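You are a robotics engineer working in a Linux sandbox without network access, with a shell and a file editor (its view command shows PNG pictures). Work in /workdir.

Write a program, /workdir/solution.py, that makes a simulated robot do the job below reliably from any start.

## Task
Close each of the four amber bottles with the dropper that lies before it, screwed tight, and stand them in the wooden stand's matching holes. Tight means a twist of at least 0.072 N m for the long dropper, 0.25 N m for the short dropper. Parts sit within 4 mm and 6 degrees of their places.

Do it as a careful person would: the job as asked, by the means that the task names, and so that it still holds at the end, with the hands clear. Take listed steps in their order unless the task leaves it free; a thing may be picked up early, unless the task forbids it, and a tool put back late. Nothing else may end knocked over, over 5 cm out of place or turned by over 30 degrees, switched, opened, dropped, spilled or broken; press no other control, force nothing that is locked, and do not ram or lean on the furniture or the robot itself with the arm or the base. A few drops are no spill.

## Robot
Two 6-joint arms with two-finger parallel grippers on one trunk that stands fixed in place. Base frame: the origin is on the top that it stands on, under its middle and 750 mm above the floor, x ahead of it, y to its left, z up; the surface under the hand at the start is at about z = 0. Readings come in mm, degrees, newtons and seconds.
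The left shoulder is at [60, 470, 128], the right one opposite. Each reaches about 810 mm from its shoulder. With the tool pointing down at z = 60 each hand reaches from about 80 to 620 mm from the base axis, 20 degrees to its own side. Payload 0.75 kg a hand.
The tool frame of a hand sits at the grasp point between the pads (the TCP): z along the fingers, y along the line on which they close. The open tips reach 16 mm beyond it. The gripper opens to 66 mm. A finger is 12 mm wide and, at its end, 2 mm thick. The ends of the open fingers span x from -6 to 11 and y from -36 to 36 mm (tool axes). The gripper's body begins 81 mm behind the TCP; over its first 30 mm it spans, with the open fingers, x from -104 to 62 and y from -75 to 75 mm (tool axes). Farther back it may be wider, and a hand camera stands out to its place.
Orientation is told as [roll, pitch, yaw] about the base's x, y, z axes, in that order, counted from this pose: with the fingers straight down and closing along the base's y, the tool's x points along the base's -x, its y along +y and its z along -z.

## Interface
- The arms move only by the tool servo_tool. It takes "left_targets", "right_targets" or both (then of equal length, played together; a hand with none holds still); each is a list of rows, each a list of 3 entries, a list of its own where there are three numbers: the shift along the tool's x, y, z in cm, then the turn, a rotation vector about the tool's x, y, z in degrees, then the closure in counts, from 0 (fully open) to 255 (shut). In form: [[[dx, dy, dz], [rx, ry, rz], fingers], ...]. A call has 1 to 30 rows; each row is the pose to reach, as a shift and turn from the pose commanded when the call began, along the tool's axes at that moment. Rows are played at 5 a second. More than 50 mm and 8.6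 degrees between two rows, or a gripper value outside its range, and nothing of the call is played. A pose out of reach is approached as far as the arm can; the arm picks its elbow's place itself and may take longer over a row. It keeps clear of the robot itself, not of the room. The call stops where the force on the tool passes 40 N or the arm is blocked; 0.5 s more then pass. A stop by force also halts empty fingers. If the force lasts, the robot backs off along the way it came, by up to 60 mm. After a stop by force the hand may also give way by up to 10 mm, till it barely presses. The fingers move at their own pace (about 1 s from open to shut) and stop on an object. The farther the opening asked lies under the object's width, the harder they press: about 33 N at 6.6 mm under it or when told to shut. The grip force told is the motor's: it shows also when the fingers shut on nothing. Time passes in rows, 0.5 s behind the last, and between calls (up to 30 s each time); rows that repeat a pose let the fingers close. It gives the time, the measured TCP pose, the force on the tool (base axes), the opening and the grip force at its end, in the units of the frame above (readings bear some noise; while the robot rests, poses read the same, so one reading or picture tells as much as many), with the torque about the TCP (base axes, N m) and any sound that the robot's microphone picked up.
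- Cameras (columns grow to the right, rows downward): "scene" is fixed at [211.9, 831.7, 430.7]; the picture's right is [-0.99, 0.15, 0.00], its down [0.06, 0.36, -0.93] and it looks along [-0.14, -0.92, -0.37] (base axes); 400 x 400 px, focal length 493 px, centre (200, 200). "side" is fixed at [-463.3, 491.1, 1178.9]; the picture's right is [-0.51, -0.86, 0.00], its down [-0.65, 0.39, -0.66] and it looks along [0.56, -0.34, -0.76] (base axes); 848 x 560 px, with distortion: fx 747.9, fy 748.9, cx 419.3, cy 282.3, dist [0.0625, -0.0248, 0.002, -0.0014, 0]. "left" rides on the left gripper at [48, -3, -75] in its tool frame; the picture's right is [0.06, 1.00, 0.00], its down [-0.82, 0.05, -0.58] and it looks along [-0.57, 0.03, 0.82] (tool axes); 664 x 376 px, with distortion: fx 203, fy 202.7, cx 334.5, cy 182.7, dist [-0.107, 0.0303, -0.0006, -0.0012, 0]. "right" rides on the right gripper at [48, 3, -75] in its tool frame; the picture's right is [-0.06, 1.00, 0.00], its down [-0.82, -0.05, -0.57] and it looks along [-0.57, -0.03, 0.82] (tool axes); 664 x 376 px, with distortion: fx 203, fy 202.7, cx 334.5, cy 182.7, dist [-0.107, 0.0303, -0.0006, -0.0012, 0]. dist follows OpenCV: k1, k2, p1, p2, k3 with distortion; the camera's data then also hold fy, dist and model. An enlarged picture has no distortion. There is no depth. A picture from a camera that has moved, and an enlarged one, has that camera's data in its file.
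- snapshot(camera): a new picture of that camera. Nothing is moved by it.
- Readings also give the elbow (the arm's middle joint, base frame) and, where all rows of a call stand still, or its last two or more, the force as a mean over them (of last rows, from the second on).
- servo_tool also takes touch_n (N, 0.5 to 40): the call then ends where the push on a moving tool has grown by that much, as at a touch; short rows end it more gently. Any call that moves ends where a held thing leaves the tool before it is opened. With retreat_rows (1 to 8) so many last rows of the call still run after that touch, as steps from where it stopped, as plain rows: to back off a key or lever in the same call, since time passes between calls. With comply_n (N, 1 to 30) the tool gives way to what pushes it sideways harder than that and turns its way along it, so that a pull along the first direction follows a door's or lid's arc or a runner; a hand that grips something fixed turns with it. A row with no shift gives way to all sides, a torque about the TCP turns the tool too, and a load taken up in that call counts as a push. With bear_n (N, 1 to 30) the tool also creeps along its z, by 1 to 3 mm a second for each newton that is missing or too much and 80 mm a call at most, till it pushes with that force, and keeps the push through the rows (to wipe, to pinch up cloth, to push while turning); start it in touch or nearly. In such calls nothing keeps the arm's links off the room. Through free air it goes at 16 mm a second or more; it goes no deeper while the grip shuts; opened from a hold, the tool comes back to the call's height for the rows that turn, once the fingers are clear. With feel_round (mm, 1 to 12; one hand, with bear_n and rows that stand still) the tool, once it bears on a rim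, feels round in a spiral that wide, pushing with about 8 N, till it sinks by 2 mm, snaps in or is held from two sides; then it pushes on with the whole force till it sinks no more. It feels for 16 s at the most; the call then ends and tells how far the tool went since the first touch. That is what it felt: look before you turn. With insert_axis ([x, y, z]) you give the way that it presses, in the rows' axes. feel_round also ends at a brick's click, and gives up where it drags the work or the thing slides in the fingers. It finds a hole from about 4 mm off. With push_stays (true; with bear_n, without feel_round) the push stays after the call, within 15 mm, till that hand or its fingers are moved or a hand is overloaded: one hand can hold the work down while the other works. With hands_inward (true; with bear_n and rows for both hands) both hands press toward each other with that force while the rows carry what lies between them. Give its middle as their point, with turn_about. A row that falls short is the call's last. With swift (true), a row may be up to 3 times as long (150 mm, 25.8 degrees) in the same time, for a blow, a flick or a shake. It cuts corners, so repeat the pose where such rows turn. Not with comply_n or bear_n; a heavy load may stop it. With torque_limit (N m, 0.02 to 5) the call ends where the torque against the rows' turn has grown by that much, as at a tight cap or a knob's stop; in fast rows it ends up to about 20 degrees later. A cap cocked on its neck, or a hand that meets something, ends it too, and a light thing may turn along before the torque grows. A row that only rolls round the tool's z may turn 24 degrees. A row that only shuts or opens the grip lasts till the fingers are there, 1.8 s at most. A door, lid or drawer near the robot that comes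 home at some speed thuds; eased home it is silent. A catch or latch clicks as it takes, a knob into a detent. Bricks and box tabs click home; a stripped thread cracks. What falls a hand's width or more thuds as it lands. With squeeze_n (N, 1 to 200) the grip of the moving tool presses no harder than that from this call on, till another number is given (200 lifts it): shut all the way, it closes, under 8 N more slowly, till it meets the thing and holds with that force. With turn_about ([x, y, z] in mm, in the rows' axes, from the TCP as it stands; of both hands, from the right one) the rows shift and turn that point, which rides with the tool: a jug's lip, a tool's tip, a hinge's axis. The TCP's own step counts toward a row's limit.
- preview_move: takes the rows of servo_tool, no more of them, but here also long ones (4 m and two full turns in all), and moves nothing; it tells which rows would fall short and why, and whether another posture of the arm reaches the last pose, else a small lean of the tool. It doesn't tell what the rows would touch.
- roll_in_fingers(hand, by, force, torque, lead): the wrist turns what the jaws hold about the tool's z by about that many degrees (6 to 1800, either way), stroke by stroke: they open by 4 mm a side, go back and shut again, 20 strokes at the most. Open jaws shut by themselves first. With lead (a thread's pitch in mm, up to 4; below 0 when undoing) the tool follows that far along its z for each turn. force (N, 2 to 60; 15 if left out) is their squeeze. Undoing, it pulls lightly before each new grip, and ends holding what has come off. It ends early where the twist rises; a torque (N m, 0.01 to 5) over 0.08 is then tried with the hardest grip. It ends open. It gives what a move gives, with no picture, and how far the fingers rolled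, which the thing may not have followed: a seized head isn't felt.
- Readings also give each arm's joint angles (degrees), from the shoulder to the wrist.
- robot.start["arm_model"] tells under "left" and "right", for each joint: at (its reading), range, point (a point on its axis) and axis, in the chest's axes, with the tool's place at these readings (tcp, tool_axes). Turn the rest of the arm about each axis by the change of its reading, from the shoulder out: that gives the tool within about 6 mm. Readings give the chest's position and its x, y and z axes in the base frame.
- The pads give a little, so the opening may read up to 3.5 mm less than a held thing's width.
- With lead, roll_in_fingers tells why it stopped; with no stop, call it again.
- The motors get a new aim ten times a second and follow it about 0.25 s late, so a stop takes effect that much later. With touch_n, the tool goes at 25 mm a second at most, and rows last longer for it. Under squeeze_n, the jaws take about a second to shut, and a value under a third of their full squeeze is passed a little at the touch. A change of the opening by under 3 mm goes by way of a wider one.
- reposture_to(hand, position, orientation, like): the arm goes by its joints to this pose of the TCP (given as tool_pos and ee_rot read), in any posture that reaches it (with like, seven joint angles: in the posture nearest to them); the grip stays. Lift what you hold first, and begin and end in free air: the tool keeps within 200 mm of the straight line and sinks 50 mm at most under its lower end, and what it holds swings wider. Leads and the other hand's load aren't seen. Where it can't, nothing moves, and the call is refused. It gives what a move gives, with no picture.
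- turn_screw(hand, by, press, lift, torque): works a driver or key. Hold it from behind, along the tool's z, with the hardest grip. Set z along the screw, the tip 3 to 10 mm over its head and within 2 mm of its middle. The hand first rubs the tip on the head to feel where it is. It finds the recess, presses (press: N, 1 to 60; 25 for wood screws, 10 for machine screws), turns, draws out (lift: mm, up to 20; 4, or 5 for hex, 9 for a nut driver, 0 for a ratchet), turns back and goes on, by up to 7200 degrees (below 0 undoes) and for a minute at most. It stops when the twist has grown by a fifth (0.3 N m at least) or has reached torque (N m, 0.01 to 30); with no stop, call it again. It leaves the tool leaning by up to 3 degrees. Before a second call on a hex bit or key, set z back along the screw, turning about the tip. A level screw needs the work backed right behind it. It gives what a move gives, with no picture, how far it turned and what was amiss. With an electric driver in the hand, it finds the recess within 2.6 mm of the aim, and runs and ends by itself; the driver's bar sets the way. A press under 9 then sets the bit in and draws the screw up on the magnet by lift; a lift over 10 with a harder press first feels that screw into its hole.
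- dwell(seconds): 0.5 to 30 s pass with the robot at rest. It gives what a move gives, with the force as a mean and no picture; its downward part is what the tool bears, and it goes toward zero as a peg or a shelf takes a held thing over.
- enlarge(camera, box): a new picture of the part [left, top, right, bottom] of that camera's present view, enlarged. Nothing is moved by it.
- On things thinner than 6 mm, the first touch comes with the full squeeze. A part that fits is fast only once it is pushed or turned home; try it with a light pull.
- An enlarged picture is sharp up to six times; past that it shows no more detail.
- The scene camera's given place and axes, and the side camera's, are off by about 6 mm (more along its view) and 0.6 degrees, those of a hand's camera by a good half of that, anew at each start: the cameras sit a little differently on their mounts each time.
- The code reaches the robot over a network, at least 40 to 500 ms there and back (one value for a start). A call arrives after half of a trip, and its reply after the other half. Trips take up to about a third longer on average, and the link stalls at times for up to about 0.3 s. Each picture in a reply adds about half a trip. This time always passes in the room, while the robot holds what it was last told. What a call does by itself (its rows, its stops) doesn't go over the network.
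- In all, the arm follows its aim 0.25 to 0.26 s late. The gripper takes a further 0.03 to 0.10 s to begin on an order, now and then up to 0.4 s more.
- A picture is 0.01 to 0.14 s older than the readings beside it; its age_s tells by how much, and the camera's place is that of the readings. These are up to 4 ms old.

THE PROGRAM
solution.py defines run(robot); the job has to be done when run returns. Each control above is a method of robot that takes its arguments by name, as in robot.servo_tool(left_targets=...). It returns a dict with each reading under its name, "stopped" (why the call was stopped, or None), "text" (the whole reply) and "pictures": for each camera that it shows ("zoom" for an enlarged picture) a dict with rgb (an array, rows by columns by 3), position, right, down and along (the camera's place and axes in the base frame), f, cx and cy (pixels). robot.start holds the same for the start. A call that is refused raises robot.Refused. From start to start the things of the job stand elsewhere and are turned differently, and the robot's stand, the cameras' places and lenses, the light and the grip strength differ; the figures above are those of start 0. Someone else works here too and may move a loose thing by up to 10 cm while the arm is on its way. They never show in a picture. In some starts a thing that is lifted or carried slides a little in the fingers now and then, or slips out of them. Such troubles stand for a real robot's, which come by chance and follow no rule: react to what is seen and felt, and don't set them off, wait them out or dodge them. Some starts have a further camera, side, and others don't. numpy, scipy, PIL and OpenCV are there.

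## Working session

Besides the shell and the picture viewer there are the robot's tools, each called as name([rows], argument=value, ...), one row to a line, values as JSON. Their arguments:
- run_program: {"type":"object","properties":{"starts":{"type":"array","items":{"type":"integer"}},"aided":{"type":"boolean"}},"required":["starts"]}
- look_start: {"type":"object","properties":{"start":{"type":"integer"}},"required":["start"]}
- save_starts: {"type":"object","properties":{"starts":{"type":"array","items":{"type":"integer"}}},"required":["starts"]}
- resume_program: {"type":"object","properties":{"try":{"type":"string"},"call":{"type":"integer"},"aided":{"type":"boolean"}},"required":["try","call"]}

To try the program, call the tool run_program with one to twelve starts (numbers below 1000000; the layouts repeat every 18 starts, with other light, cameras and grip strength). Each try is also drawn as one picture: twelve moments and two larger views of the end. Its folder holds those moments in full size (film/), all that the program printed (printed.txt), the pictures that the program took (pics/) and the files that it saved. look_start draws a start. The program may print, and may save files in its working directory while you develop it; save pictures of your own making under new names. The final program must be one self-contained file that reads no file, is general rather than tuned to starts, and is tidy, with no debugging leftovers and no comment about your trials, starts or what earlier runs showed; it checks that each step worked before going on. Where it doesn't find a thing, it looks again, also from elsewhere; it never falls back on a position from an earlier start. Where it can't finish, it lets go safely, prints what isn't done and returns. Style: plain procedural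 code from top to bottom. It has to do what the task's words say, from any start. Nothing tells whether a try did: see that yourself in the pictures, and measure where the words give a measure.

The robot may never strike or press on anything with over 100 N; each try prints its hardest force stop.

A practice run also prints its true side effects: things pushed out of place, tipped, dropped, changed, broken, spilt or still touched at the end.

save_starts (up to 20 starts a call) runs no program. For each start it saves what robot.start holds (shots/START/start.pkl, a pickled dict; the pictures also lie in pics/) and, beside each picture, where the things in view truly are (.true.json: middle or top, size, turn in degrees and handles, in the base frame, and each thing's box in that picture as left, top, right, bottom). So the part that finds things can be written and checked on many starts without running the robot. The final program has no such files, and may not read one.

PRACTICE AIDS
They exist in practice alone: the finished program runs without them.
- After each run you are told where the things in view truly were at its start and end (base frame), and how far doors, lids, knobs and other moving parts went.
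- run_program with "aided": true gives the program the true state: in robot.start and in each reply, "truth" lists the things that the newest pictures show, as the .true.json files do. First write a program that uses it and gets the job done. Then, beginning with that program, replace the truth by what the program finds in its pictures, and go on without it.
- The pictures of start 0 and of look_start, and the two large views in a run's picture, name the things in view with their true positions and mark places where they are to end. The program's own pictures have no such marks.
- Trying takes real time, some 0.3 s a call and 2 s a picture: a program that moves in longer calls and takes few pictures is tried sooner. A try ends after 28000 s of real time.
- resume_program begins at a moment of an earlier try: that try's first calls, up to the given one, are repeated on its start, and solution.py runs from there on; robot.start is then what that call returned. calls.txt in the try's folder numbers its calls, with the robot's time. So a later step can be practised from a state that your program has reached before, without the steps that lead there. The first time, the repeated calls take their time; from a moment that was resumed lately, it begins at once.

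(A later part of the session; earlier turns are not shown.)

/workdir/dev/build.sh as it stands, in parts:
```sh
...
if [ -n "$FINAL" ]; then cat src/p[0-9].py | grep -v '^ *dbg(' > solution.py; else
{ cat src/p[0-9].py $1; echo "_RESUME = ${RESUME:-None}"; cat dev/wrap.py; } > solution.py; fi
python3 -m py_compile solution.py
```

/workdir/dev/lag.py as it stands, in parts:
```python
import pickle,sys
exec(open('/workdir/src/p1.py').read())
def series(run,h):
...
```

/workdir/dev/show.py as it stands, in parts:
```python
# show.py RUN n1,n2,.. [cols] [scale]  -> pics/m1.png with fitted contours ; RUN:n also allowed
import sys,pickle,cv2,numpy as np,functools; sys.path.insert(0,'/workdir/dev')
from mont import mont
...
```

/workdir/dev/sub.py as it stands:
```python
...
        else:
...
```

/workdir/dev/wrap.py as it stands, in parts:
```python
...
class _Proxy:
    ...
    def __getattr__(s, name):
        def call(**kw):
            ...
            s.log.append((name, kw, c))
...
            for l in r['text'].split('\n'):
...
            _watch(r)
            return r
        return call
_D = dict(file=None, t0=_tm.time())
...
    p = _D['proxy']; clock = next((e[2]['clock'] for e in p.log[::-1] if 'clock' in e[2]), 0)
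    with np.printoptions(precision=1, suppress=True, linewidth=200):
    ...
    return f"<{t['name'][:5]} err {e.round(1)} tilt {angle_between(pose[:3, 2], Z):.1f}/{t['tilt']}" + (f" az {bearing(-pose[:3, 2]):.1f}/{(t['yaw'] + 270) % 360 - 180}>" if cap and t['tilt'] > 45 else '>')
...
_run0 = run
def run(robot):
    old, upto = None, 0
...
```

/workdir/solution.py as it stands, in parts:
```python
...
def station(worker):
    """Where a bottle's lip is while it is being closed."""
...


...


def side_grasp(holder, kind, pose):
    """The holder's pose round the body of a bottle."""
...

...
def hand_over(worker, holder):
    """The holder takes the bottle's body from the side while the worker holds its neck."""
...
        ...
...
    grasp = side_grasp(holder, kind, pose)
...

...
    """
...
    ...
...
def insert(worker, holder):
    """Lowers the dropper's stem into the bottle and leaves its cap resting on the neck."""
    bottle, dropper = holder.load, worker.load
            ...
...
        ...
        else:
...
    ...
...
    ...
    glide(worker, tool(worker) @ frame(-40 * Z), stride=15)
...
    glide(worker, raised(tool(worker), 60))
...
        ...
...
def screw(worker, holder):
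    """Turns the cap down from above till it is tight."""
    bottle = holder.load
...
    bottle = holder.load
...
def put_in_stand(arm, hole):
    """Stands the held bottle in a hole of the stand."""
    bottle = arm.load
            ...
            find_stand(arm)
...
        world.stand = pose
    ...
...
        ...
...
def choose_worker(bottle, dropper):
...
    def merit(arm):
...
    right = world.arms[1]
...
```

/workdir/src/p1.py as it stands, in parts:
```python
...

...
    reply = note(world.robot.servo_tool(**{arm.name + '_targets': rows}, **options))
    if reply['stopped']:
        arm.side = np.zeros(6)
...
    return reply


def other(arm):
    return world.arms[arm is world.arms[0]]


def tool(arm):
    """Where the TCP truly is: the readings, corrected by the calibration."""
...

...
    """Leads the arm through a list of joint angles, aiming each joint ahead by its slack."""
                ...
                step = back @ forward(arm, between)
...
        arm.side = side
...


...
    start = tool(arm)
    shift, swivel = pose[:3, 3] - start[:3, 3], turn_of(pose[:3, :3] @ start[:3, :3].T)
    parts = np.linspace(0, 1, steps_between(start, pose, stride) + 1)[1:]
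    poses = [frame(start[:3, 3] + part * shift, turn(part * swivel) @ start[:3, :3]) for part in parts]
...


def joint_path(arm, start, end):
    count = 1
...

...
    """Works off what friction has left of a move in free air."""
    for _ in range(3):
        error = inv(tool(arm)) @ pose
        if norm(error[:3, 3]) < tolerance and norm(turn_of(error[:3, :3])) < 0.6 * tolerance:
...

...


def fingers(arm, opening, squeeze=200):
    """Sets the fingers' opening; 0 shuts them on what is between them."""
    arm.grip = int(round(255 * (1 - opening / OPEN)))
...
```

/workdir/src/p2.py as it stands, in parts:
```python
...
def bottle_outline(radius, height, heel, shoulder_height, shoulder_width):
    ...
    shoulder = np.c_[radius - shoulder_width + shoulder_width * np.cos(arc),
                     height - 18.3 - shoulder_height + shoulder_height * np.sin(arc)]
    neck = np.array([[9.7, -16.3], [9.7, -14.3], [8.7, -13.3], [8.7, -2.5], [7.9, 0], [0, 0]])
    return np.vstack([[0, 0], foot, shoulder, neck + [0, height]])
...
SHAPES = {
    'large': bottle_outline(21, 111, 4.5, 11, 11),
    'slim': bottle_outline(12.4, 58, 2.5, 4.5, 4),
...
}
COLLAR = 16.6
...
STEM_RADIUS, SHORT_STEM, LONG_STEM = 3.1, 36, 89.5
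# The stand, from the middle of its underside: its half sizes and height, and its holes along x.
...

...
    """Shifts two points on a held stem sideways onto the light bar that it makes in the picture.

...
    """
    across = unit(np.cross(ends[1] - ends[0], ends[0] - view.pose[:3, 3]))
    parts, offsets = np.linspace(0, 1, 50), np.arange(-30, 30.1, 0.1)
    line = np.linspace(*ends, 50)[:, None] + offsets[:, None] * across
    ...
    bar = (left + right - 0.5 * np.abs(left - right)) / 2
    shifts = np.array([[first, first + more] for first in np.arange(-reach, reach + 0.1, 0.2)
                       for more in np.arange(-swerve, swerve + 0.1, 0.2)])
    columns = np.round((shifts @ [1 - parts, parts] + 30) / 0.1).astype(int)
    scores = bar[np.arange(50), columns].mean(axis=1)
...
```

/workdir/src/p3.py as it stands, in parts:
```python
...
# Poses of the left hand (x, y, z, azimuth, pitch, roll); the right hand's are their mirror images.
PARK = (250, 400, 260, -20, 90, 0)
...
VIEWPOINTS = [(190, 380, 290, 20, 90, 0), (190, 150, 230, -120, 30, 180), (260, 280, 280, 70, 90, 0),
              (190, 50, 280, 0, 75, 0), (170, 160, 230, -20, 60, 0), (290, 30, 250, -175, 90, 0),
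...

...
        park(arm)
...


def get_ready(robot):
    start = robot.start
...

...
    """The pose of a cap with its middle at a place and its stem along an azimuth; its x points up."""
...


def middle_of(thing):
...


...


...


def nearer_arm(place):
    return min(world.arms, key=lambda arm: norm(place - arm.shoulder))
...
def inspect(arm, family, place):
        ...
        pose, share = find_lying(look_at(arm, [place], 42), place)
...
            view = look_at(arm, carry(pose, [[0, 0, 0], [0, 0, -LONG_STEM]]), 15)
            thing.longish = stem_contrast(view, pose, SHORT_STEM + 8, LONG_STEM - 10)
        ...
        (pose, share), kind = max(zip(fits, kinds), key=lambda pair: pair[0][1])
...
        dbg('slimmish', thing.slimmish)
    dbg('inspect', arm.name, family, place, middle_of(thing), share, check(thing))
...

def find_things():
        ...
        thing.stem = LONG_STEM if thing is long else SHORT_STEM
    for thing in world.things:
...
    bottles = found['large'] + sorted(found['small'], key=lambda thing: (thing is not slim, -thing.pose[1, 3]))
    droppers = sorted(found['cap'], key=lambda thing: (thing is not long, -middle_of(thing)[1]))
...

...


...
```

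View /workdir/pics/m1.png

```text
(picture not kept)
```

```bash
cd /workdir; python3 - <<'E'
def sub(path, *pairs):
    s=open(path).read()
    for a,b in pairs:
        assert s.count(a)==1,(path,a,s.count(a))
        s=s.replace(a,b)
    open(path,'w').write(s)
open('dev/sub.py','w').write('''def sub(path, *pairs):
    path='/workdir/'+path; s=open(path).read()
    for a,b in pairs:
        if isinstance(a,tuple):
            i=s.index(a[0]); k=s.index(a[1],i) if a[1] else len(s); s=s[:i]+b+s[k:]
        else:
            assert s.count(a)==1,(path,a,s.count(a))
            s=s.replace(a,b)
    open(path,'w').write(s)
''')
import sys; sys.path.insert(0,'dev')
from sub import sub
sub('src/p2.py',
 ("height - 18.5 - shoulder_height","height - 18.3 - shoulder_height"),
 ("[[9.8, -16.5], [9.8, -14.5], [8.2, -13.5], [8.2, -0.6], [7.6, 0], [0, 0]]","[[9.7, -16.3], [9.7, -14.3], [8.7, -13.3], [8.7, -2.5], [7.9, 0], [0, 0]]"),
 ("bottle_outline(21, 111, 3, 12, 12.5)","bottle_outline(21, 111, 4.5, 11, 11)"),
 ("COLLAR = 16.6\n","COLLAR = 16.6\nRESTING, SCREWED = 9.5, 13  # how far the collar reaches down over the lip\n"))
sub('src/p1.py',
 ('''def tool(arm):''','''def servo(arm, rows, **options):
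    """Plays rows of (shift, turn) from the pose commanded last. Checks that nothing held was lost."""
    rows = [[(np.array(shift) / 10).tolist(), np.array(swivel, float).tolist(), arm.grip] for shift, swivel in rows]
    reply = note(world.robot.servo_tool(**{arm.name + '_targets': rows}, **options))
    if reply['stopped']:
        arm.side = np.zeros(6)
    for hand in world.arms:
        if hand.load and hand.width < 8:
            lost, hand.load = hand.load, None
            lost.missing = other(hand).load is not lost
            raise Trouble(f'the {hand.name} hand lost the {lost.name}')
    return reply


def other(arm):
    return world.arms[arm is world.arms[0]]


def tool(arm):'''),
 ("def play(arm, path, rest=2, **options):","def play(arm, path):"),
 (("                rows.append([(step[:3, 3] / 10)","def joint_path"),'''                rows.append((step[:3, 3], turn_of(step[:3, :3])))
        arm.side = side
        if servo(arm, rows + rows[-1:] * (0 if path else 2))['stopped']:
            raise Trouble(f'the {arm.name} arm was stopped')


def glide(arm, pose, stride=30):
    """Moves the TCP along a straight line, `stride` mm a row. Tells how far short of the pose it ends."""
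    start = tool(arm)
    shift, swivel = pose[:3, 3] - start[:3, 3], turn_of(pose[:3, :3] @ start[:3, :3].T)
    parts = np.linspace(0, 1, steps_between(start, pose, stride) + 1)[1:]
    poses = [frame(start[:3, 3] + part * shift, turn(part * swivel) @ start[:3, :3]) for part in parts]
    play(arm, [joints_for(arm, between) for between in poses])
    return norm(tool(arm)[:3, 3] - pose[:3, 3])


'''),
 ("def settle(arm, pose, tolerance=0.8):","def settle(arm, pose, tolerance=1.0):"),
 ("    for _ in range(5):\n        error","    for _ in range(3):\n        error"),
 (("def fingers(arm, opening",None),'''def roll(arm, angle, pace=23, press=0, **options):
    """Rolls the hand to an angle of its last joint, `pace` degrees a row, pressed `press` mm ahead."""
    parts = np.linspace(0, angle - arm.read[5], int(abs(angle - arm.read[5]) / pace) + 2)
    return servo(arm, [(press * Z, part * Z) for part in parts], **options)


def fingers(arm, opening, squeeze=200):
    """Sets the fingers' opening; 0 shuts them on what is between them."""
    arm.grip = int(round(255 * (1 - opening / OPEN)))
    servo(arm, np.zeros((2, 2, 3)), squeeze_n=squeeze)
'''))
sub('src/p3.py',
 (("def lying(place, azimuth):","def nearer_arm"),'''def lying(place, azimuth, stem=SHORT_STEM):
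    """The pose of a cap with its middle at a place and its stem along an azimuth; its x points up."""
    dip = 5 if stem == LONG_STEM else 0
    axes = turn(azimuth * Z) @ turn((dip - 90) * Y)
    return frame([place[0], place[1], radius_of('cap') + dip / 4], axes) @ frame(-15 * Z)


def middle_of(thing):
    return carry(thing.pose, (15 if thing.kind == 'cap' else height_of(thing.kind) / 2) * Z)


def top_of(bottle):
    """How tall a bottle is, with its dropper if that is on it."""
    return height_of(bottle.kind) + (height_of('cap') - RESTING if bottle.dropper else 0)


def cap_on(bottle, pose):
    """The pose of the cap on a bottle that has the given pose."""
    return pose @ frame((height_of(bottle.kind) - (SCREWED if bottle.tight else RESTING)) * Z)


'''),
 ('''def other(arm):
    return world.arms[arm is world.arms[0]]


''',''),
 ("thing = SimpleNamespace(kind='cap', pose=pose, on_table=True)","thing = SimpleNamespace(kind='cap', pose=pose, on_table=True, missing=False, stem=0)"),
 ("        if share > 0.5:\n            view","        if share > 0.55:\n            view"),
 ("thing = SimpleNamespace(kind=kind, pose=pose, on_table=True, dropper=None, slimmish=fits[0][1] - fits[-1][1])",
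  "thing = SimpleNamespace(kind=kind, pose=pose, on_table=True, missing=False, dropper=None, tight=False,\n                                placed=False, slimmish=fits[0][1] - fits[-1][1])"),
 ("return thing if share > 0.45 else None","return thing if share > (0.55 if family == 'cap' else 0.45) else None"),
 ("    bottles = found['large'] + sorted","""    for thing in world.things:
        thing.name = f'{thing.kind} bottle' if thing.kind != 'cap' else 'long dropper' if thing is long else 'short dropper'
    bottles = found['large'] + sorted"""),
 ("def find_stand(arm):",'''def find_again(thing):
    """Searches the table for a thing that is no longer where it was, beginning where it was last."""
    family = 'small' if thing.kind in ('slim', 'squat') else thing.kind
    free = [arm for arm in world.arms if not arm.load]
    known = [middle_of(rest) for rest in world.things if rest is not thing and rest.on_table
             and (rest.kind == 'cap') == (thing.kind == 'cap')]
    last = np.r_[np.clip(middle_of(thing)[:2], [100, -200], [380, 480]), 10]
    places = sorted((np.array([x, y, 10]) for x in (140, 320) for y in (-150, 50, 230, 410)),
                    key=lambda place: norm(place - last))
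    for place in [last] + places:
        arm = min(free, key=lambda arm: norm(place - arm.shoulder))
        stand_by(other(arm))
        go_see(arm, place)
        for blob in sorted(blobs(look(arm, WIDE)), key=lambda blob: norm(blob.place - last)):
            if blob.family == family and all(norm((blob.place - rest)[:2]) > 25 for rest in known):
                seen = inspect(arm, family, blob.place)
                if seen and all(norm(middle_of(seen) - rest) > 15 for rest in known):
                    thing.pose, thing.on_table, thing.missing = seen.pose, True, False
                    return
    raise Trouble(f'the {thing.name} is nowhere to be seen')


def find_stand(arm):'''),
 ("def get_ready(robot):",'''def stand_by(arm):
    """Takes an arm out of the other's way."""
    if not arm.load:
        park(arm)
    elif from_side(arm):
        glide(arm, own_pose(arm, *WAIT))


def get_ready(robot):'''),
 ("PARK = (250, 400, 260, -20, 90, 0)\n","PARK = (250, 400, 260, -20, 90, 0)\nWAIT = (255, 250, 210, -92, 0, 0)\n"))
E
cat > src/p4.py <<'E'


# ---------------------------------------------------------------- keeping clear

def hand_points(arm, opening):
    """Points on the gripper and on what it holds, in the tool frame."""
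    points = [[x * (4.7 + 0.17 * back), side * (opening / 2 + out * (3 + 0.53 * back)), TIPS - back]
              for back in (0, 10, 20, 35, 50, 65, 80) for x in (-1, 1) for side in (-1, 1) for out in (0, 1)]
    for xs, ys, zs in (((-22, 22), range(-75, 76, 25), (-81, -105)), ((36, 62), (-15, 15), (-60, -90)),
                       ((-104, -65), (-21, 21), (-105, -145)), ((-30, 30), (-35, 35), (-150, -HAND))):
        points += [[x, y, z] for x in xs for y in ys for z in zs]
    if arm.load and arm.load.kind == 'cap':
        points += list(carry(arm.hold, [-arm.load.stem * Z, height_of('cap') * Z]))
    elif arm.load:
        points += list(carry(arm.hold, radius_of(arm.load.kind) * np.array([X, Y, -X, -Y])))
    return np.array(points)


def posts(skip=None):
    """What stands on the table, as upright cylinders: x, y, radius and top."""
    found = [[0, 0, 58, 70], [-15, 0, 40, 900]] + [[*arm.shoulder[:2], 85, 170] for arm in world.arms]
    for thing in world.things:
        if thing is skip or not thing.on_table:
            continue
        if thing.kind == 'cap':
            found += [[*carry(thing.pose, along * Z)[:2], 10.5, 21] for along in (8, 20, 32)]
            found += [[*carry(thing.pose, -along * Z)[:2], 4, 14] for along in np.arange(5, thing.stem, 8)]
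        else:
            found.append([*thing.pose[:2, 3], radius_of(thing.kind), thing.pose[2, 3] + top_of(thing)])
    return np.array(found)


def clearance(arm, poses, opening, skip=None):
    """How near the hand comes to the things, to the other hand and to the cluttered back of the table."""
    points = np.vstack([carry(pose, hand_points(arm, opening)) for pose in poses])
    cylinders = posts(skip)
    beside = norm(points[:, None, :2] - cylinders[:, :2], axis=2) - cylinders[:, 2]
    nearest = np.maximum(beside, points[:, 2:] - cylinders[:, 3]).min()
    left = points[points[:, 1] > -90]
    for behind, height in ((0, 130), (15, 185), (65, 300)):
        nearest = np.maximum(world.far_edge + behind - left[:, 0], left[:, 2] - height).min(initial=nearest)
    mate = carry(tool(other(arm)), hand_points(other(arm), other(arm).width))
    return min(nearest, norm(points[::3, None] - mate, axis=2).min() - 15)


def travel(arm, pose):
    """Moves through free air, by way of a high pose near the shoulder if the direct way is not clear."""
    start, end = arm.read + arm.offset, joints_for(arm, pose)
    if np.abs(end - start).max() < 1.5:
        return

    def high(q):
        return np.array([q[0], -4, 84, q[3], np.clip(q[4] + (q[1] + q[2] - 80) * np.cos(np.radians(q[3])), 25, 120), q[5]])

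    routes, gaps = [[start, end], [start, high((start + end) / 2), end], [start, high(start), high(end), end]], []
    for route in routes:
        path = [q for a, b in zip(route, route[1:]) for q in np.linspace(a, b, 12)]
        gaps.append(min(clearance(arm, [forward(arm, q) for q in path[1:-1]], arm.width), 15))
        if gaps[-1] == 15:
            break
    dbg('travel', arm.name, np.array(gaps), start, end, when=gaps[0] < 15)
    swing(arm, *[forward(arm, q) for q in routes[int(np.argmax(gaps))][1:]])


# ---------------------------------------------------------------- picking up and putting down

PINCH_OPENING = 38


def grasp_pose(thing, plan):
    """The tool's pose for pinching a thing from above: a bottle's neck or cap, or a dropper's collar."""
    lean = np.radians(plan.lean)
    if thing.kind == 'cap':
        point, azimuth = carry(thing.pose, COLLAR / 2 * Z), bearing(-thing.pose[:3, 2]) + plan.swerve
        depth = (6.8 - 4.7 * np.sin(lean)) / np.cos(lean)
    else:
        point = carry(thing.pose, (height_of(thing.kind) - (4 if thing.dropper else 6.5)) * Z)
        azimuth, depth = plan.outward + plan.swerve, 6
    return frame(point, pointing(azimuth, 90 - plan.lean)) @ frame((depth - TIPS) * Z)


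def lift_for(thing):
    """How far a thing must be raised to pass over the others."""
    return 25 + max([60] + [top_of(rest) for rest in world.things
                            if rest is not thing and rest.on_table and rest.kind != 'cap' and not rest.placed])


def plan_grasp(arm, thing):
    """The swerve and lean that leave the most room round the hand, with their merit; None if out of reach."""
    plans, outward = [], bearing(thing.pose[:3, 3] - arm.shoulder)
    swerves, cost = ((0, -14, 14), 0.8) if thing.kind == 'cap' else (range(-150, 151, 15), 0.01)
    for swerve in swerves:
        for lean in (0, 10, 20, 30):
            plan = SimpleNamespace(outward=outward, swerve=swerve, lean=lean)
            pose = grasp_pose(thing, plan)
            if within_reach(arm, pose, 3) and within_reach(arm, raised(pose, lift_for(thing) + 10), 3):
                room = clearance(arm, [pose], PINCH_OPENING, skip=thing)
                plan.merit = min(room, 18) - 0.15 * lean - cost * abs(swerve)
                plans.append(plan)
    return max(plans, key=lambda plan: plan.merit, default=None)


def sight(arm, thing):
    """Takes the pose of a thing on the table anew from a close picture."""
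    if thing.kind == 'cap':
        kind, spread = 'cap', [2, 6, 6, 6, 1.5]
        guess = lying(middle_of(thing), bearing(-thing.pose[:3, 2]), thing.stem)
    elif thing.dropper:
        kind, spread, guess = 'cap', [6, 6, 2, 0.5, 0.5], cap_on(thing, frame(thing.pose[:3, 3]))
    else:
        kind, spread, guess = thing.kind, [6, 6, 2, 0.3, 0.3], standing(thing.pose[:3, 3])
    view = look_at(arm, carry(guess, [[0, 0, 0], [0, 0, height_of(kind)]]), radius_of(kind) + 14)
    pose, share = fit_shape(view, kind, guess, spread, span=14)
    if kind != thing.kind:
        pose = pose @ inv(cap_on(thing, np.eye(4)))
    dbg('sight', thing.kind, share, pose[:3, 3] - thing.pose[:3, 3], check(thing, pose))
    if share < (0.55 if kind == 'cap' else 0.4):
        thing.missing = True
        raise Trouble(f'the {thing.name} is not where it was')
    thing.pose = pose


def centred(hold, height):
    """A round thing's pose in the tool frame after flat fingers have closed on it at a height on its axis."""
    axis = unit(hold[:3, 2] * [1, 0, 1])
    return frame(carry(hold, height * Z) * [1, 0, 1], np.c_[np.cross(Y, axis), Y, axis]) @ frame(-height * Z)


def grip(arm, thing, pose, height):
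    """Shuts the fingers on a thing that has the given pose, at a height on its axis."""
    arm.load, arm.hold, thing.on_table = thing, centred(inv(tool(arm)) @ pose, height), False
    fingers(arm, 0)
    dbg('gripped', arm.name, arm.width)


def let_go(arm, opening=PINCH_OPENING):
    arm.load = None
    fingers(arm, opening)


def held(arm):
    return tool(arm) @ arm.hold


def from_side(arm):
    """Whether the arm holds a bottle by its body."""
    return bool(arm.load) and arm.load.kind != 'cap' and abs(arm.hold[0, 2]) > 0.8


def sight_held(arm):
    """Takes the pose of the bottle in a hand anew, since it may have slid in the fingers."""
    kind, guess = arm.load.kind, held(arm)
    view = look_at(arm, carry(guess, [[0, 0, 0], [0, 0, height_of(kind)]]), radius_of(kind) + 8)
    pivot = height_of(kind) - (BELOW_LIP[kind] if from_side(arm) else 5)
    pose, share = fit_shape(view, kind, guess, [1.5, 0.5, 2, 1, 2], pivot=pivot)
    dbg('held', arm.name, share, (inv(guess) @ pose)[:3, 3], turn_of((inv(guess) @ pose)[:3, :3]), check(arm.load, guess), check(arm.load, pose))
    if share > 0.25:
        arm.hold = inv(tool(arm)) @ pose


def pick(arm, thing):
    """Picks a thing up from the table and lifts it over the others."""
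    plan = plan_grasp(arm, thing)
    dbg('pick', arm.name, thing.kind, plan.swerve, plan.lean, plan.merit)
    grasp = grasp_pose(thing, plan)
    travel(arm, raised(grasp, lift_for(thing)))
    if thing.kind == 'cap' or thing.dropper:
        fingers(arm, PINCH_OPENING)
        glide(arm, raised(grasp, 55))
        sight(arm, thing)
    else:
        fingers(arm, OPEN)
        glide(arm, frame(max(30 - 1.5 * plan.lean, 0) * unit(grasp[:3, 0] * [1, 1, 0])) @ raised(grasp, 45))
        sight(arm, thing)
        fingers(arm, PINCH_OPENING)
    grasp = grasp_pose(thing, plan)
    over = raised(grasp, 40 if thing.kind != 'cap' and thing.dropper else 24)
    glide(arm, over)
    settle(arm, over, 2)
    if glide(arm, raised(grasp, 0.3), stride=10) > 6:
        thing.missing = True
        raise Trouble(f'something is in the way of the fingers at the {thing.name}')
    settle(arm, grasp)
    dbg('at grasp', (inv(grasp) @ tool(arm))[:3, 3], check(thing))
    grip(arm, thing, thing.pose, COLLAR / 2 if thing.kind == 'cap' else height_of(thing.kind) - 6)
    glide(arm, raised(grasp, lift_for(thing)), stride=20)


def upright(arm, place, height, azimuth):
    """The tool pose that holds a bottle upright with its point at `height` on a place."""
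    lean = np.degrees(np.arctan2(-arm.hold[0, 2], -arm.hold[2, 2]))
    return frame(place, pointing(azimuth, 90 - lean)) @ frame(-carry(arm.hold, height * Z))


def set_down(arm):
    """Puts the held thing on a free spot that both hands reach."""
    thing, cylinders = arm.load, posts()
    spots = [np.array([x, y, 0]) for x in range(150, 311, 20) for y in range(-60, 41, 20)
             if all(norm([x, y] - mate.shoulder[:2]) < 530 for mate in world.arms)]
    spot = max(spots, key=lambda spot: min((norm(cylinders[:, :2] - spot[:2], axis=1) - cylinders[:, 2]).min(), 80)
               - norm(spot - [220, -10, 0]) / 20)

    def on_spot():
        if thing.kind == 'cap':
            return lying(spot - thing.stem / 2 * X, 0, thing.stem) @ inv(arm.hold)
        return upright(arm, spot, 0, bearing(spot - arm.shoulder))

    travel(arm, raised(on_spot(), lift_for(thing)))
    if thing.kind != 'cap':
        sight_held(arm)
    glide(arm, raised(on_spot(), 12))
    for _ in range(4):
        if glide(arm, raised(on_spot(), min(tool(arm)[2, 3] - on_spot()[2, 3], 2) - 5), stride=5) > 2.5:
            break
    dbg('set down', held(arm)[:3, 3] - spot, check(thing, held(arm)))
    thing.pose, thing.on_table = held(arm) if thing.kind == 'cap' else standing(held(arm)[:3, 3]), True
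    let_go(arm)
    glide(arm, raised(tool(arm), 70), stride=20)
E
cat > src/p5.py <<'E'


# ---------------------------------------------------------------- closing a bottle

BELOW_LIP = {'large': 43, 'slim': 39, 'squat': 39}  # where the holder grips
STROKE = 150  # the hand's roll to either side


def station(worker):
    """Where a bottle's lip is while it is being closed."""
    return np.array([250, 50 * worker.sign, 200])


def with_y(pose, way):
    """The same pose of a round thing, turned about its axis so that its y is nearest to `way`."""
    across = unit(np.cross(way, pose[:3, 2]))
    return frame(pose[:3, 3], np.c_[across, np.cross(pose[:3, 2], across), pose[:3, 2]])


def side_grasp(holder, kind, pose):
    """The holder's pose round the body of a bottle."""
    pose = with_y(pose, own_pose(holder, *WAIT)[:3, 1])
    return pose @ frame((height_of(kind) - BELOW_LIP[kind]) * Z, turn(90 * Y))


def present(holder):
    """Brings the bottle in the holder's hand to the station, upright."""
    foot = frame(station(other(holder)) - height_of(holder.load.kind) * Z)
    glide(holder, with_y(foot, own_pose(holder, *WAIT)[:3, 1]) @ inv(holder.hold))


def hand_over(worker, holder):
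    """The holder takes the bottle's body from the side while the worker holds its neck."""
    bottle, lip = worker.load, station(worker)
    kind = bottle.kind
    travel(holder, own_pose(holder, *WAIT))
    fingers(holder, OPEN)
    travel(worker, upright(worker, lip, height_of(kind), bearing(lip - worker.shoulder)))
    pose = held(worker)
    for back, spread in ((70, [5, 5, 5, 2, 2]), (30, [1.5, 3, 1.5, 0.5, 0.5])):
        glide(holder, side_grasp(holder, kind, pose) @ frame(-back * Z))
        view = look_at(holder, carry(pose, [[0, 0, 0], [0, 0, height_of(kind)]]), radius_of(kind) + 14)
        pose, share = fit_shape(view, kind, with_y(pose, tool(holder)[:3, 1]), spread, span=12 if back > 50 else 0)
        dbg('side', share, pose[:3, 3] - held(worker)[:3, 3], check(bottle, pose))
        if share < 0.3:
            raise Trouble(f'the {holder.name} hand does not see the {bottle.name}')
    grasp = side_grasp(holder, kind, pose)
    glide(holder, grasp, stride=15)
    settle(holder, grasp, 1.5)
    lip = height_of(kind) * Z
    world.mismatch = carry(held(worker), lip) - carry(pose, lip)
    grip(holder, bottle, pose, height_of(kind) - BELOW_LIP[kind])
    let_go(worker)
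    glide(worker, raised(tool(worker), 45))
    stand_by(holder)


def over_neck(worker, pose, kind, gap):
    """The worker's pose that holds the dropper on a bottle's axis, its collar `gap` over the lip."""
    cap = with_y(pose, pointing(-45 * worker.sign, 0, 180)[:, 1]) @ frame((height_of(kind) + gap) * Z)
    return cap @ inv(worker.hold)


def line_up(worker, holder, pose, length, swerve):
    """Finds the bottle's pose as the worker must take it, and how the dropper leans in its fingers.

    Each hand's camera tells how far the stem is beside the bottle's axis across its own line of
    sight, so the errors of the two arms drop out. `length` is how much of the stem is in view.
    """
    kind, cap, axis = holder.load.kind, held(worker), pose[:3, 2]
    ends, lip = carry(cap, [[0, 0, -3], [0, 0, -length]]), height_of(kind) * Z
    view = look_at(worker, np.vstack([ends, carry(pose, [lip - 58 * Z])]), 22)
    seen, share = fit_shape(view, kind, with_y(pose, tool(worker)[:3, 1]), [4, 4, 4, 1, 1], pivot=lip[2] - 20,
                            span=12 if swerve > 1 else 0)
    shifted = ends + carry(held(holder), lip) - carry(pose, lip)
    ways, gaps = [axis], [[0, 0]]
    for each, bottle, stem in ((view, seen, ends), (look_at(holder, shifted, 20), held(holder), shifted)):
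        stem, clearness = fit_stem(each, stem, swerve, 13 if each is not view else 1.5)
        ways.append(unit(np.cross(bottle[:3, 2], bottle[:3, 3] - each.pose[:3, 3])))
        gaps.append((stem - bottle[:3, 3]) @ ways[-1])
        dbg(' stem', each.arm.name, clearness, gaps[-1])
    if clearness < 0.4 or share < 0.15:
        raise Trouble('the stem and the neck are not seen clearly')
    upper, lower = np.linalg.solve(ways, gaps).T
    if swerve > 1:
        lean = np.degrees(np.cross(cap[:3, 2], unit(axis * (length - 3) + upper - lower)))
        worker.hold = worker.hold @ frame(-3 * Z, turn(lean @ cap[:3, :3])) @ frame(3 * Z)
    eye, on_axis = view.pose[:3, 3], ends[0] - upper
    along = np.linalg.lstsq(np.c_[axis, eye - carry(seen, lip)], eye - on_axis, rcond=None)[0][0]
    found = frame(on_axis + along * axis, pose[:3, :3]) @ frame(-lip)
    dbg('line up', share, upper, lower, found[:3, 3] - pose[:3, 3], true_gap(), (ends[0] + 3 * axis - carry(found, lip))[2])
    return found, max(norm(upper), norm(lower))


def insert(worker, holder):
    """Lowers the dropper's stem into the bottle and leaves its cap resting on the neck."""
    bottle, dropper = holder.load, worker.load
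    kind, stem = bottle.kind, dropper.stem
    stand_by(holder)
    sight_held(holder)
    if tool(worker)[2, 0] < 0.5:
        travel(worker, own_pose(worker, 250, 150, 260, -45, 90, 0))
    travel(worker, over_neck(worker, frame(station(worker) - height_of(kind) * Z), kind, stem + 30))
    present(holder)
    pose = held(holder)
    for gap, length, swerve in ((stem + 15, stem - 9, 0.14 * stem), (24, 16, 0.4)):
        for _ in range(4):
            goal = over_neck(worker, pose, kind, gap)
            if glide(worker, goal, stride=12) > 7:
                raise Trouble('the stem has met the lip')
            settle(worker, goal, 1.5)
            pose, miss = line_up(worker, holder, pose, length, swerve)
            if miss < 2.2:
                break
        else:
            raise Trouble('the stem does not line up with the neck')
    goal = over_neck(worker, pose, kind, 5)
    glide(worker, goal, stride=8)
    settle(worker, goal, 0.8)
    dbg('over lip', (inv(goal) @ tool(worker))[:3, 3], true_gap())
    glide(worker, over_neck(worker, pose, kind, -RESTING - 2), stride=4)
    dbg('down', (inv(over_neck(worker, pose, kind, -RESTING)) @ tool(worker))[:3, 3], true_gap())
    bottle.dropper = dropper
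    let_go(worker)
    glide(worker, tool(worker) @ frame(-40 * Z), stride=15)
    dbg('released', true_gap())
    glide(worker, raised(tool(worker), 60))


def over_cap(worker, cap, angle):
    """The worker's pose round an upright collar from above, with its last joint at an angle."""
    azimuth = bearing(cap[:3, 3] - worker.shoulder) - angle - worker.offset[5]
    return with_y(cap, pointing(azimuth)[:, 1]) @ frame((2 + TIPS) * Z, DOWN)


def reach_over(worker, holder):
    """Takes the worker's open hand over the neck of the bottle that the holder presents."""
    present(holder)
    cap = cap_on(holder.load, frame(world.mismatch) @ held(holder))
    if tool(worker)[2, 0] > 0.5:
        glide(worker, raised(over_cap(worker, cap, STROKE * worker.sign), 55))
    else:
        travel(worker, raised(over_cap(worker, cap, np.clip(worker.read[5], -STROKE, STROKE)), 55))
    roll(worker, -STROKE)
    glide(worker, raised(over_cap(worker, cap, -STROKE), 50))
    return cap


def sight_cap(worker, holder, guess):
    """The pose of the cap on the held bottle, and by how much it is cocked."""
    view = look_at(worker, carry(guess, [[0, 0, 0], [0, 0, height_of('cap')]]), 20)
    seen, share = fit_shape(view, 'cap', guess, [3, 3, 3, 3, 3], pivot=COLLAR / 2, span=8)
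    cocked = angle_between(seen[:3, 2], guess[:3, 2])
    dbg('cap', share, seen[:3, 3] - guess[:3, 3], cocked, check(holder.load.dropper, seen), true_gap())
    if share < 0.4:
        holder.load.dropper.missing, holder.load.dropper = True, None
        raise Trouble(f'the dropper is not on the {holder.load.name}')
    return frame(carry(seen, COLLAR / 2 * Z), guess[:3, :3]) @ frame(-COLLAR / 2 * Z), cocked


def screw(worker, holder):
    """Turns the cap down from above till it is tight."""
    bottle = holder.load
    guess = reach_over(worker, holder)
    look_at(holder, carry(cap_on(bottle, held(holder)), [[0, 0, -10], [0, 0, 40]]), 14)
    cap, cocked = sight_cap(worker, holder, guess)
    world.mismatch = world.mismatch + cap[:3, 3] - guess[:3, 3]
    thread_test(worker, holder)
    bottle.tight = True


def take_back(worker, holder):
    """The worker takes the bottle from above, and the holder draws away."""
    bottle = holder.load
    grip(worker, bottle, frame(world.mismatch) @ held(holder), height_of(bottle.kind) - 5)
    let_go(holder, OPEN)
    glide(holder, tool(holder) @ frame(-60 * Z), stride=20)
    glide(holder, own_pose(holder, *WAIT))
    roll(worker, 0)


# ---------------------------------------------------------------- the stand

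def put_in_stand(arm, hole):
    """Stands the held bottle in a hole of the stand."""
    bottle = arm.load

    def floor():
        return carry(world.stand, [HOLES[hole][1], 0, HOLE_FLOOR])

    def over_hole(height):
        return upright(arm, floor() + height * Z, 0, bearing(world.stand[:3, 0]))

    clear = 20 + max([50] + [top_of(rest) for rest in world.things if rest.kind != 'cap' and rest.placed])
    travel(arm, over_hole(clear))
    for height in (70, 30):
        glide(arm, over_hole(height))
        pose, length = fit_stand(look_at(arm, [floor() + 18 * Z], 65), world.stand)
        dbg('stand', pose[:3, 3] - world.stand[:3, 3], length)
        if length < 100:
            glide(arm, over_hole(clear))
            find_stand(arm)
            raise Trouble('the stand has moved')
        world.stand = pose
        sight_held(arm)
    glide(arm, over_hole(24), stride=10)
    settle(arm, over_hole(24), 0.8)
    dbg('over hole', true_foot(bottle, hole))
    for height, slack in ((9, 4), (-3, 9)):
        short = glide(arm, over_hole(height), stride=4)
        dbg('down', short, true_foot(bottle, hole))
        if short > slack:
            raise Trouble(f'the {bottle.name} has not gone into its hole')
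    bottle.pose, bottle.on_table, bottle.placed = frame(floor()), True, True
    let_go(arm)
    glide(arm, over_hole(55), stride=15)
    sight(arm, bottle)
    dbg('stood', bottle.pose[:3, 3] - floor(), true_foot(bottle, hole))
    glide(arm, over_hole(clear))


# ---------------------------------------------------------------- the job

def choose_worker(bottle, dropper):
    """The hand that has more room at both parts; the right one if even, since it also serves the stand."""
    def merit(arm):
        on_bottle, on_dropper = plan_grasp(arm, bottle), plan_grasp(arm, dropper)
        if on_dropper is None:
            return -1000
        return min(on_dropper.merit, on_bottle.merit if on_bottle else 0, 12) + 3 * (arm.name == 'right')

    return max(world.arms, key=merit)


def next_step(bottle, dropper, hole):
    """Does the one step that is due, going by where the bottle and its dropper are."""
    right = world.arms[1]
    carrier = next((arm for arm in world.arms if arm.load is bottle), None)
    if bottle.missing:
        find_again(bottle)
    elif dropper.missing:
        find_again(dropper)
    elif carrier is None:
        arm = right if bottle.tight else choose_worker(bottle, dropper)
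        if plan_grasp(arm, bottle) is None:
            arm = other(arm)
        stand_by(other(arm))
        pick(arm, bottle)
    elif not from_side(carrier):
        if bottle.tight and carrier is right:
            put_in_stand(right, hole)
        elif bottle.tight or plan_grasp(carrier, dropper) is None:
            set_down(carrier)
        else:
            hand_over(carrier, other(carrier))
    elif bottle.dropper:
        screw(other(carrier), carrier)
        take_back(other(carrier), carrier)
    elif other(carrier).load:
        insert(other(carrier), carrier)
    else:
        stand_by(carrier)
        pick(other(carrier), dropper)


def draw_back():
    """Parts the hands and takes them clear after a step has failed."""
    for arm in sorted(world.arms, key=from_side):
        if arm.load is None or (arm.load is other(arm).load and not from_side(arm)):
            level = abs(tool(arm)[2, 2]) < 0.5
            let_go(arm, max(arm.width, OPEN if level else PINCH_OPENING))
            if level:
                glide(arm, tool(arm) @ frame(-45 * Z), stride=15)
                continue
        if not from_side(arm):
            glide(arm, raised(tool(arm), np.clip(330 - tool(arm)[2, 3], 0, 110)), stride=15)


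def run(robot):
    get_ready(robot)
    pairs = find_things()
    find_stand(world.arms[1])
    for hole, (bottle, dropper) in enumerate(pairs):
        dbg('=====', hole, bottle.kind)
        troubles = 0
        while not bottle.placed:
            try:
                next_step(bottle, dropper, hole)
            except Trouble as trouble:
                print(trouble)
                dbg('TROUBLE', trouble)
                troubles += 1
                if troubles > 3:
                    return
                draw_back()
    for arm in world.arms:
        park(arm)
E
python3 - <<'E'
import sys; sys.path.insert(0,'/workdir/dev')
from sub import sub
sub('src/p2.py',("def fit_stem(view, ends, swerve):","def fit_stem(view, ends, swerve, reach):"),
 ("One end may move up to `swerve` mm more than the other. Gives the points and the bar's clearness.","The first may move by `reach` mm, the second by `swerve` more. Gives them and the bar's clearness."),
 ("np.arange(-13, 13.1, 0.2)","np.arange(-reach, reach + 0.1, 0.2)"),
 ("np.arange(-25, 25.1, 0.1)","np.arange(-30, 30.1, 0.1)"),("+ 25) / 0.1)","+ 30) / 0.1)"))
sub('dev/wrap.py',("def dbg(*a):\n","def dbg(*a, when=True):\n    if not when: return\n"),
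 ("_run0 = run\n",'''def _lifted():
    T = [t for t in truth('dropper') if t['centre'][2] > 100]
    return next((t for t in T if 'bottle' in t['name']), None), next((t for t in T if 'bottle' not in t['name']), None)
def true_gap():
    b, d = _lifted()
    if not b or not d: return '<none>'
    g = d['centre'][2] + d['size'][2] / 2 - 39.6 - b['centre'][2] - b['size'][2] / 2
    return f"<gap {g:.1f} xy {np.subtract(d['centre'], b['centre'])[:2]} tilt {d['tilt']}/{b['tilt']} yaw {(b['yaw'] - d['yaw']) % 360:.0f}>"
def true_foot(bottle, hole):
    S = truth('stand'); T = truth('dropper bottle')
    if not S or not T: return '<none>'
    f = np.array(S[0]['centre']) * [1, 1, 0] - turn(S[0]['yaw'] * Z)[:, 0] * HOLES[hole][1] + HOLE_FLOOR * Z
    t = min(T, key=lambda t: norm((t['centre'] - f)[:2]))
    return f"<foot {t['centre'] - f - t['size'][2] / 2 * Z} tilt {t['tilt']}>"
def _watch(r):
    old = _D.setdefault('at', {})
    for t in r.get('truth') or []:
        if 'dropper' in t['name'] or 'stand' in t['name']:
            key = (t['name'], t['size'][2]); near = old.setdefault(key, [])
            if t['centre'][2] < t['size'][2] / 2 + 2 and (t['centre'][2] < 16 or 'bottle' in t['name']) and all(norm(np.subtract(t['centre'], c)) > 8 for c in near):
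                near.append(t['centre']); dbg('  T', t['name'], t['centre'], t['yaw'], t.get('tilt'), when=len(_D['proxy'].log) > 46)
_run0 = run
'''),
 ("            if name == 'servo_tool' and r['stopped']: dbg('STOP', r['stopped'])\n","""            if name == 'servo_tool' and r['stopped']: dbg('STOP', r['stopped'][:150])
            for l in r['text'].split('\\n'):
                if 'sound' in l or 'heard' in l: dbg('SOUND', l[:150])
            _watch(r)
"""))
E
cat > dev/x1.py <<'E'

def _state(tag, reply, worker, holder):
    extra = [l for l in reply['text'].split('\n') if not l.startswith(('left', 'right', 'chest', 'clock', 'stops so', 'truth'))]
    dbg('  X', tag, 'q6 %.1f' % worker.read[5], 'tq', reply[worker.name + '_torque'][2], reply[holder.name + '_torque'][2], 'Fz', reply[worker.name + '_contact_force'][2],
        'w', worker.width, reply[worker.name + '_grasp_force'], 'dz %.1f' % (tool(worker)[2, 3] - tool(holder)[2, 3]), true_gap(), str(extra)[:150] if extra else '')

def thread_test(worker, holder):
    bottle = holder.load
    def regrip(sq, press):
        fingers(worker, 34); roll(worker, -STROKE)
        g = over_cap(worker, cap_on(bottle, frame(world.mismatch) @ held(holder)), -STROKE)
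        glide(worker, g, stride=12); settle(worker, g, 1.5); fingers(worker, 0, sq)
        _state('grip', servo(worker, [(press * Z, np.zeros(3))] * 2), worker, holder)
    def rel():
        b, d = _lifted(); return (b['yaw'] - d['yaw']) % 360 if b and d else 0
    regrip(8, 4); stalls = 0
    for i in range(24):
        if worker.read[5] > 110: regrip(8, 2)
        a = rel(); _state('sq8', roll(worker, worker.read[5] + 48, 16), worker, holder)
        stalls += abs((rel() - a + 180) % 360 - 180) < 8
        if stalls == 2: break
    regrip(8, 0)
    for sq in (8, 12, 16, 22, 200):
        fingers(worker, 0, sq)
        _state('sq%d' % sq, roll(worker, worker.read[5] + 12, 3), worker, holder)
        _state('sq%d lim' % sq, roll(worker, worker.read[5] + 24, 3, torque_limit=0.3), worker, holder)
    fingers(worker, 34)
    g = over_cap(worker, cap_on(bottle, frame(world.mismatch) @ held(holder)) @ frame(-2.5 * Z), worker.read[5])
    glide(worker, g); settle(worker, g, 1.5)
E
dev/build.sh dev/x1.py; cat > /tmp/a.py <<'E'
import sys; sys.path.insert(0,'dev')
from off import *
G,log=load('008_start0'); globals().update({k:v for k,v in G.items() if not k.startswith('__')})
for w,h in (world.arms,world.arms[::-1]):
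    w.hold=centred(frame([-8.3,0,9],np.c_[-Z,Y,X]),8.3)
    print(w.name,'WAIT',joints_for(h,own_pose(h,*WAIT)))
    for kind,stem in (('large',89.5),('slim',36)):
        foot=frame(station(w)-height_of(kind)*Z)
        print(joints_for(h,side_grasp(h,kind,foot)),side_grasp(h,kind,foot)[:3,0])
        for gap in (stem+30,-12): print(' ',joints_for(w,over_neck(w,foot,kind,gap)),over_neck(w,foot,kind,gap)[:3,0])
    cap=frame(station(w))
    print(joints_for(w,over_cap(w,cap,-150)),joints_for(w,raised(over_cap(w,cap,150*w.sign),55)),w.offset)
print(lying([0,0],0,LONG_STEM)@[0,0,-LONG_STEM,1],lying([0,0],0,LONG_STEM)[:3,3])
E
python3 /tmp/a.py
```

```text
left WAIT [   5.8    0.6  137.7   92.8   87.5 -138.4]
[  58.4   34.8  103.   138.2   56.  -153.4] [-0.  0. -1.]
  [-81.2  -0.9 111.6 115.8  41.   57.3] [0. 0. 1.]
  [-81.2  15.1 124.1 136.   58.2  27. ] [0. 0. 1.]
[  58.4   34.2  102.9  137.9   55.5 -152.9] [-0.  0. -1.]
  [-81.2   4.  118.  125.9  46.8  43.4] [0. 0. 1.]
  [-81.2  15.1 124.1 136.   58.2  27. ] [0. 0. 1.]
[ -65.7   32.1   52.1    0.    95.8 -143.6] [-65.7  35.2  36.4   0.  108.4 156.4] [-0.6  0.4  0.   1.7  0.3  6.4]
right WAIT [ -5.8   0.6 137.7 -92.8  87.5 138.4]
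[ -58.4   34.8  103.  -138.2   56.   153.4] [-0. -0. -1.]
  [  81.2   -0.9  111.6 -115.8   41.   -57.3] [0. 0. 1.]
  [  81.2   15.1  124.1 -136.    58.2  -27. ] [0. 0. 1.]
[ -58.4   34.2  102.9 -137.9   55.5  152.9] [-0. -0. -1.]
  [  81.2    4.   118.  -125.9   46.8  -43.4] [0. 0. 1.]
  [  81.2   15.1  124.1 -136.    58.2  -27. ] [0. 0. 1.]
[  65.7   32.1   52.1    0.    95.8 -153.7] [  65.7   35.2   36.4    0.   108.4 -153.7] [ 0.1 -0.  -0.1 -0.6  1.5 -3.7]
[104.1   0.    2.4   1. ] [14.9  0.  10.2]
```

```bash
cd /workdir; python3 - <<'E'
import sys; sys.path.insert(0,'/workdir/dev')
from sub import sub
sub('src/p1.py',("    arm.grip = int(round(255 * (1 - opening / OPEN)))","    arm.grip = max(int(round(255 * (1 - opening / OPEN))), 0)"),
("            lost.missing = other(hand).load is not lost\n","            lost.pose, lost.missing = tool(hand) @ hand.hold, other(hand).load is not lost\n"))
E
dev/build.sh dev/x1.py; python3 -m pyflakes solution.py 2>&1 | head; timeout 500 python3 dev/replay.py 008_start4 2>&1 | tail -22 | cut -c1-200
```

```text
python3.13: No module named pyflakes
[44 79s] fingers [-1.7 -3.8 -1.6 -0.1  0.   0.5] 0.96
[47 97s] slimmish 0.0
[47 97s] inspect left large [181.3 356.4  55.1] [182.5 353.1  55.2] 0.95 <large err [ 3.5  2.1 -0.8] tilt 0.0/0>
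[50 99s] stem 33.51176 42.28057
[50 99s] inspect left cap [108.8 334.4   8. ] [109.9 329.7  10.5] 0.99 <long  err [3.1 0.7 0.2] tilt 86.6/85 az -46.9/-45.0>
[53 102s] stem 0.42086467 22.998108
[53 102s] inspect left cap [270.7 220.6   7.6] [271.  220.6  11.6] 0.93 <short err [2.5 3.7 1.7] tilt 90.1/90 az -21.4/-22.0>
[55 105s] slimmish 0.53
[55 105s] inspect left small [193.7 129.4  27. ] [193.3 128.2  29.3] 0.84 <slim  err [4.3 1.2 0.3] tilt 0.2/0>
[58 107s] stem 0.6280209 23.3423
[58 107s] inspect left cap [262.  115.9   7.1] [262.3 115.8  11.7] 0.9 <short err [4.2 2.9 1.8] tilt 90.4/90 az -22.2/-23.0>
[61 113s] slimmish -0.35
[61 113s] inspect right small [210.  -59.3  25.4] [210.5 -59.   28.2] 0.73 <squat err [ 7.5  2.  -0. ] tilt 0.0/0>
[64 116s] stem 0.67145485 19.274017
[64 116s] inspect right cap [370.  -89.9   7.6] [370.7 -88.6  10.2] 0.96 <short err [7.5 4.3 0.1] tilt 89.5/90 az 3.6/3.0>
[66 118s] slimmish -0.25
[66 118s] inspect right small [ 300.2 -103.    25.4] [ 300.5 -102.9   28.3] 0.82 <squat err [7.5 3.1 0. ] tilt 0.4/0>
[70 123s] stand [ 360.5 -356.8   -2.9] 90.59 659
[70 123s] ===== 0 large
the right arm was held up on its way
[71 130s] TROUBLE the right arm was held up on its way
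replay mismatch at 76: enlarge vs servo_tool
```

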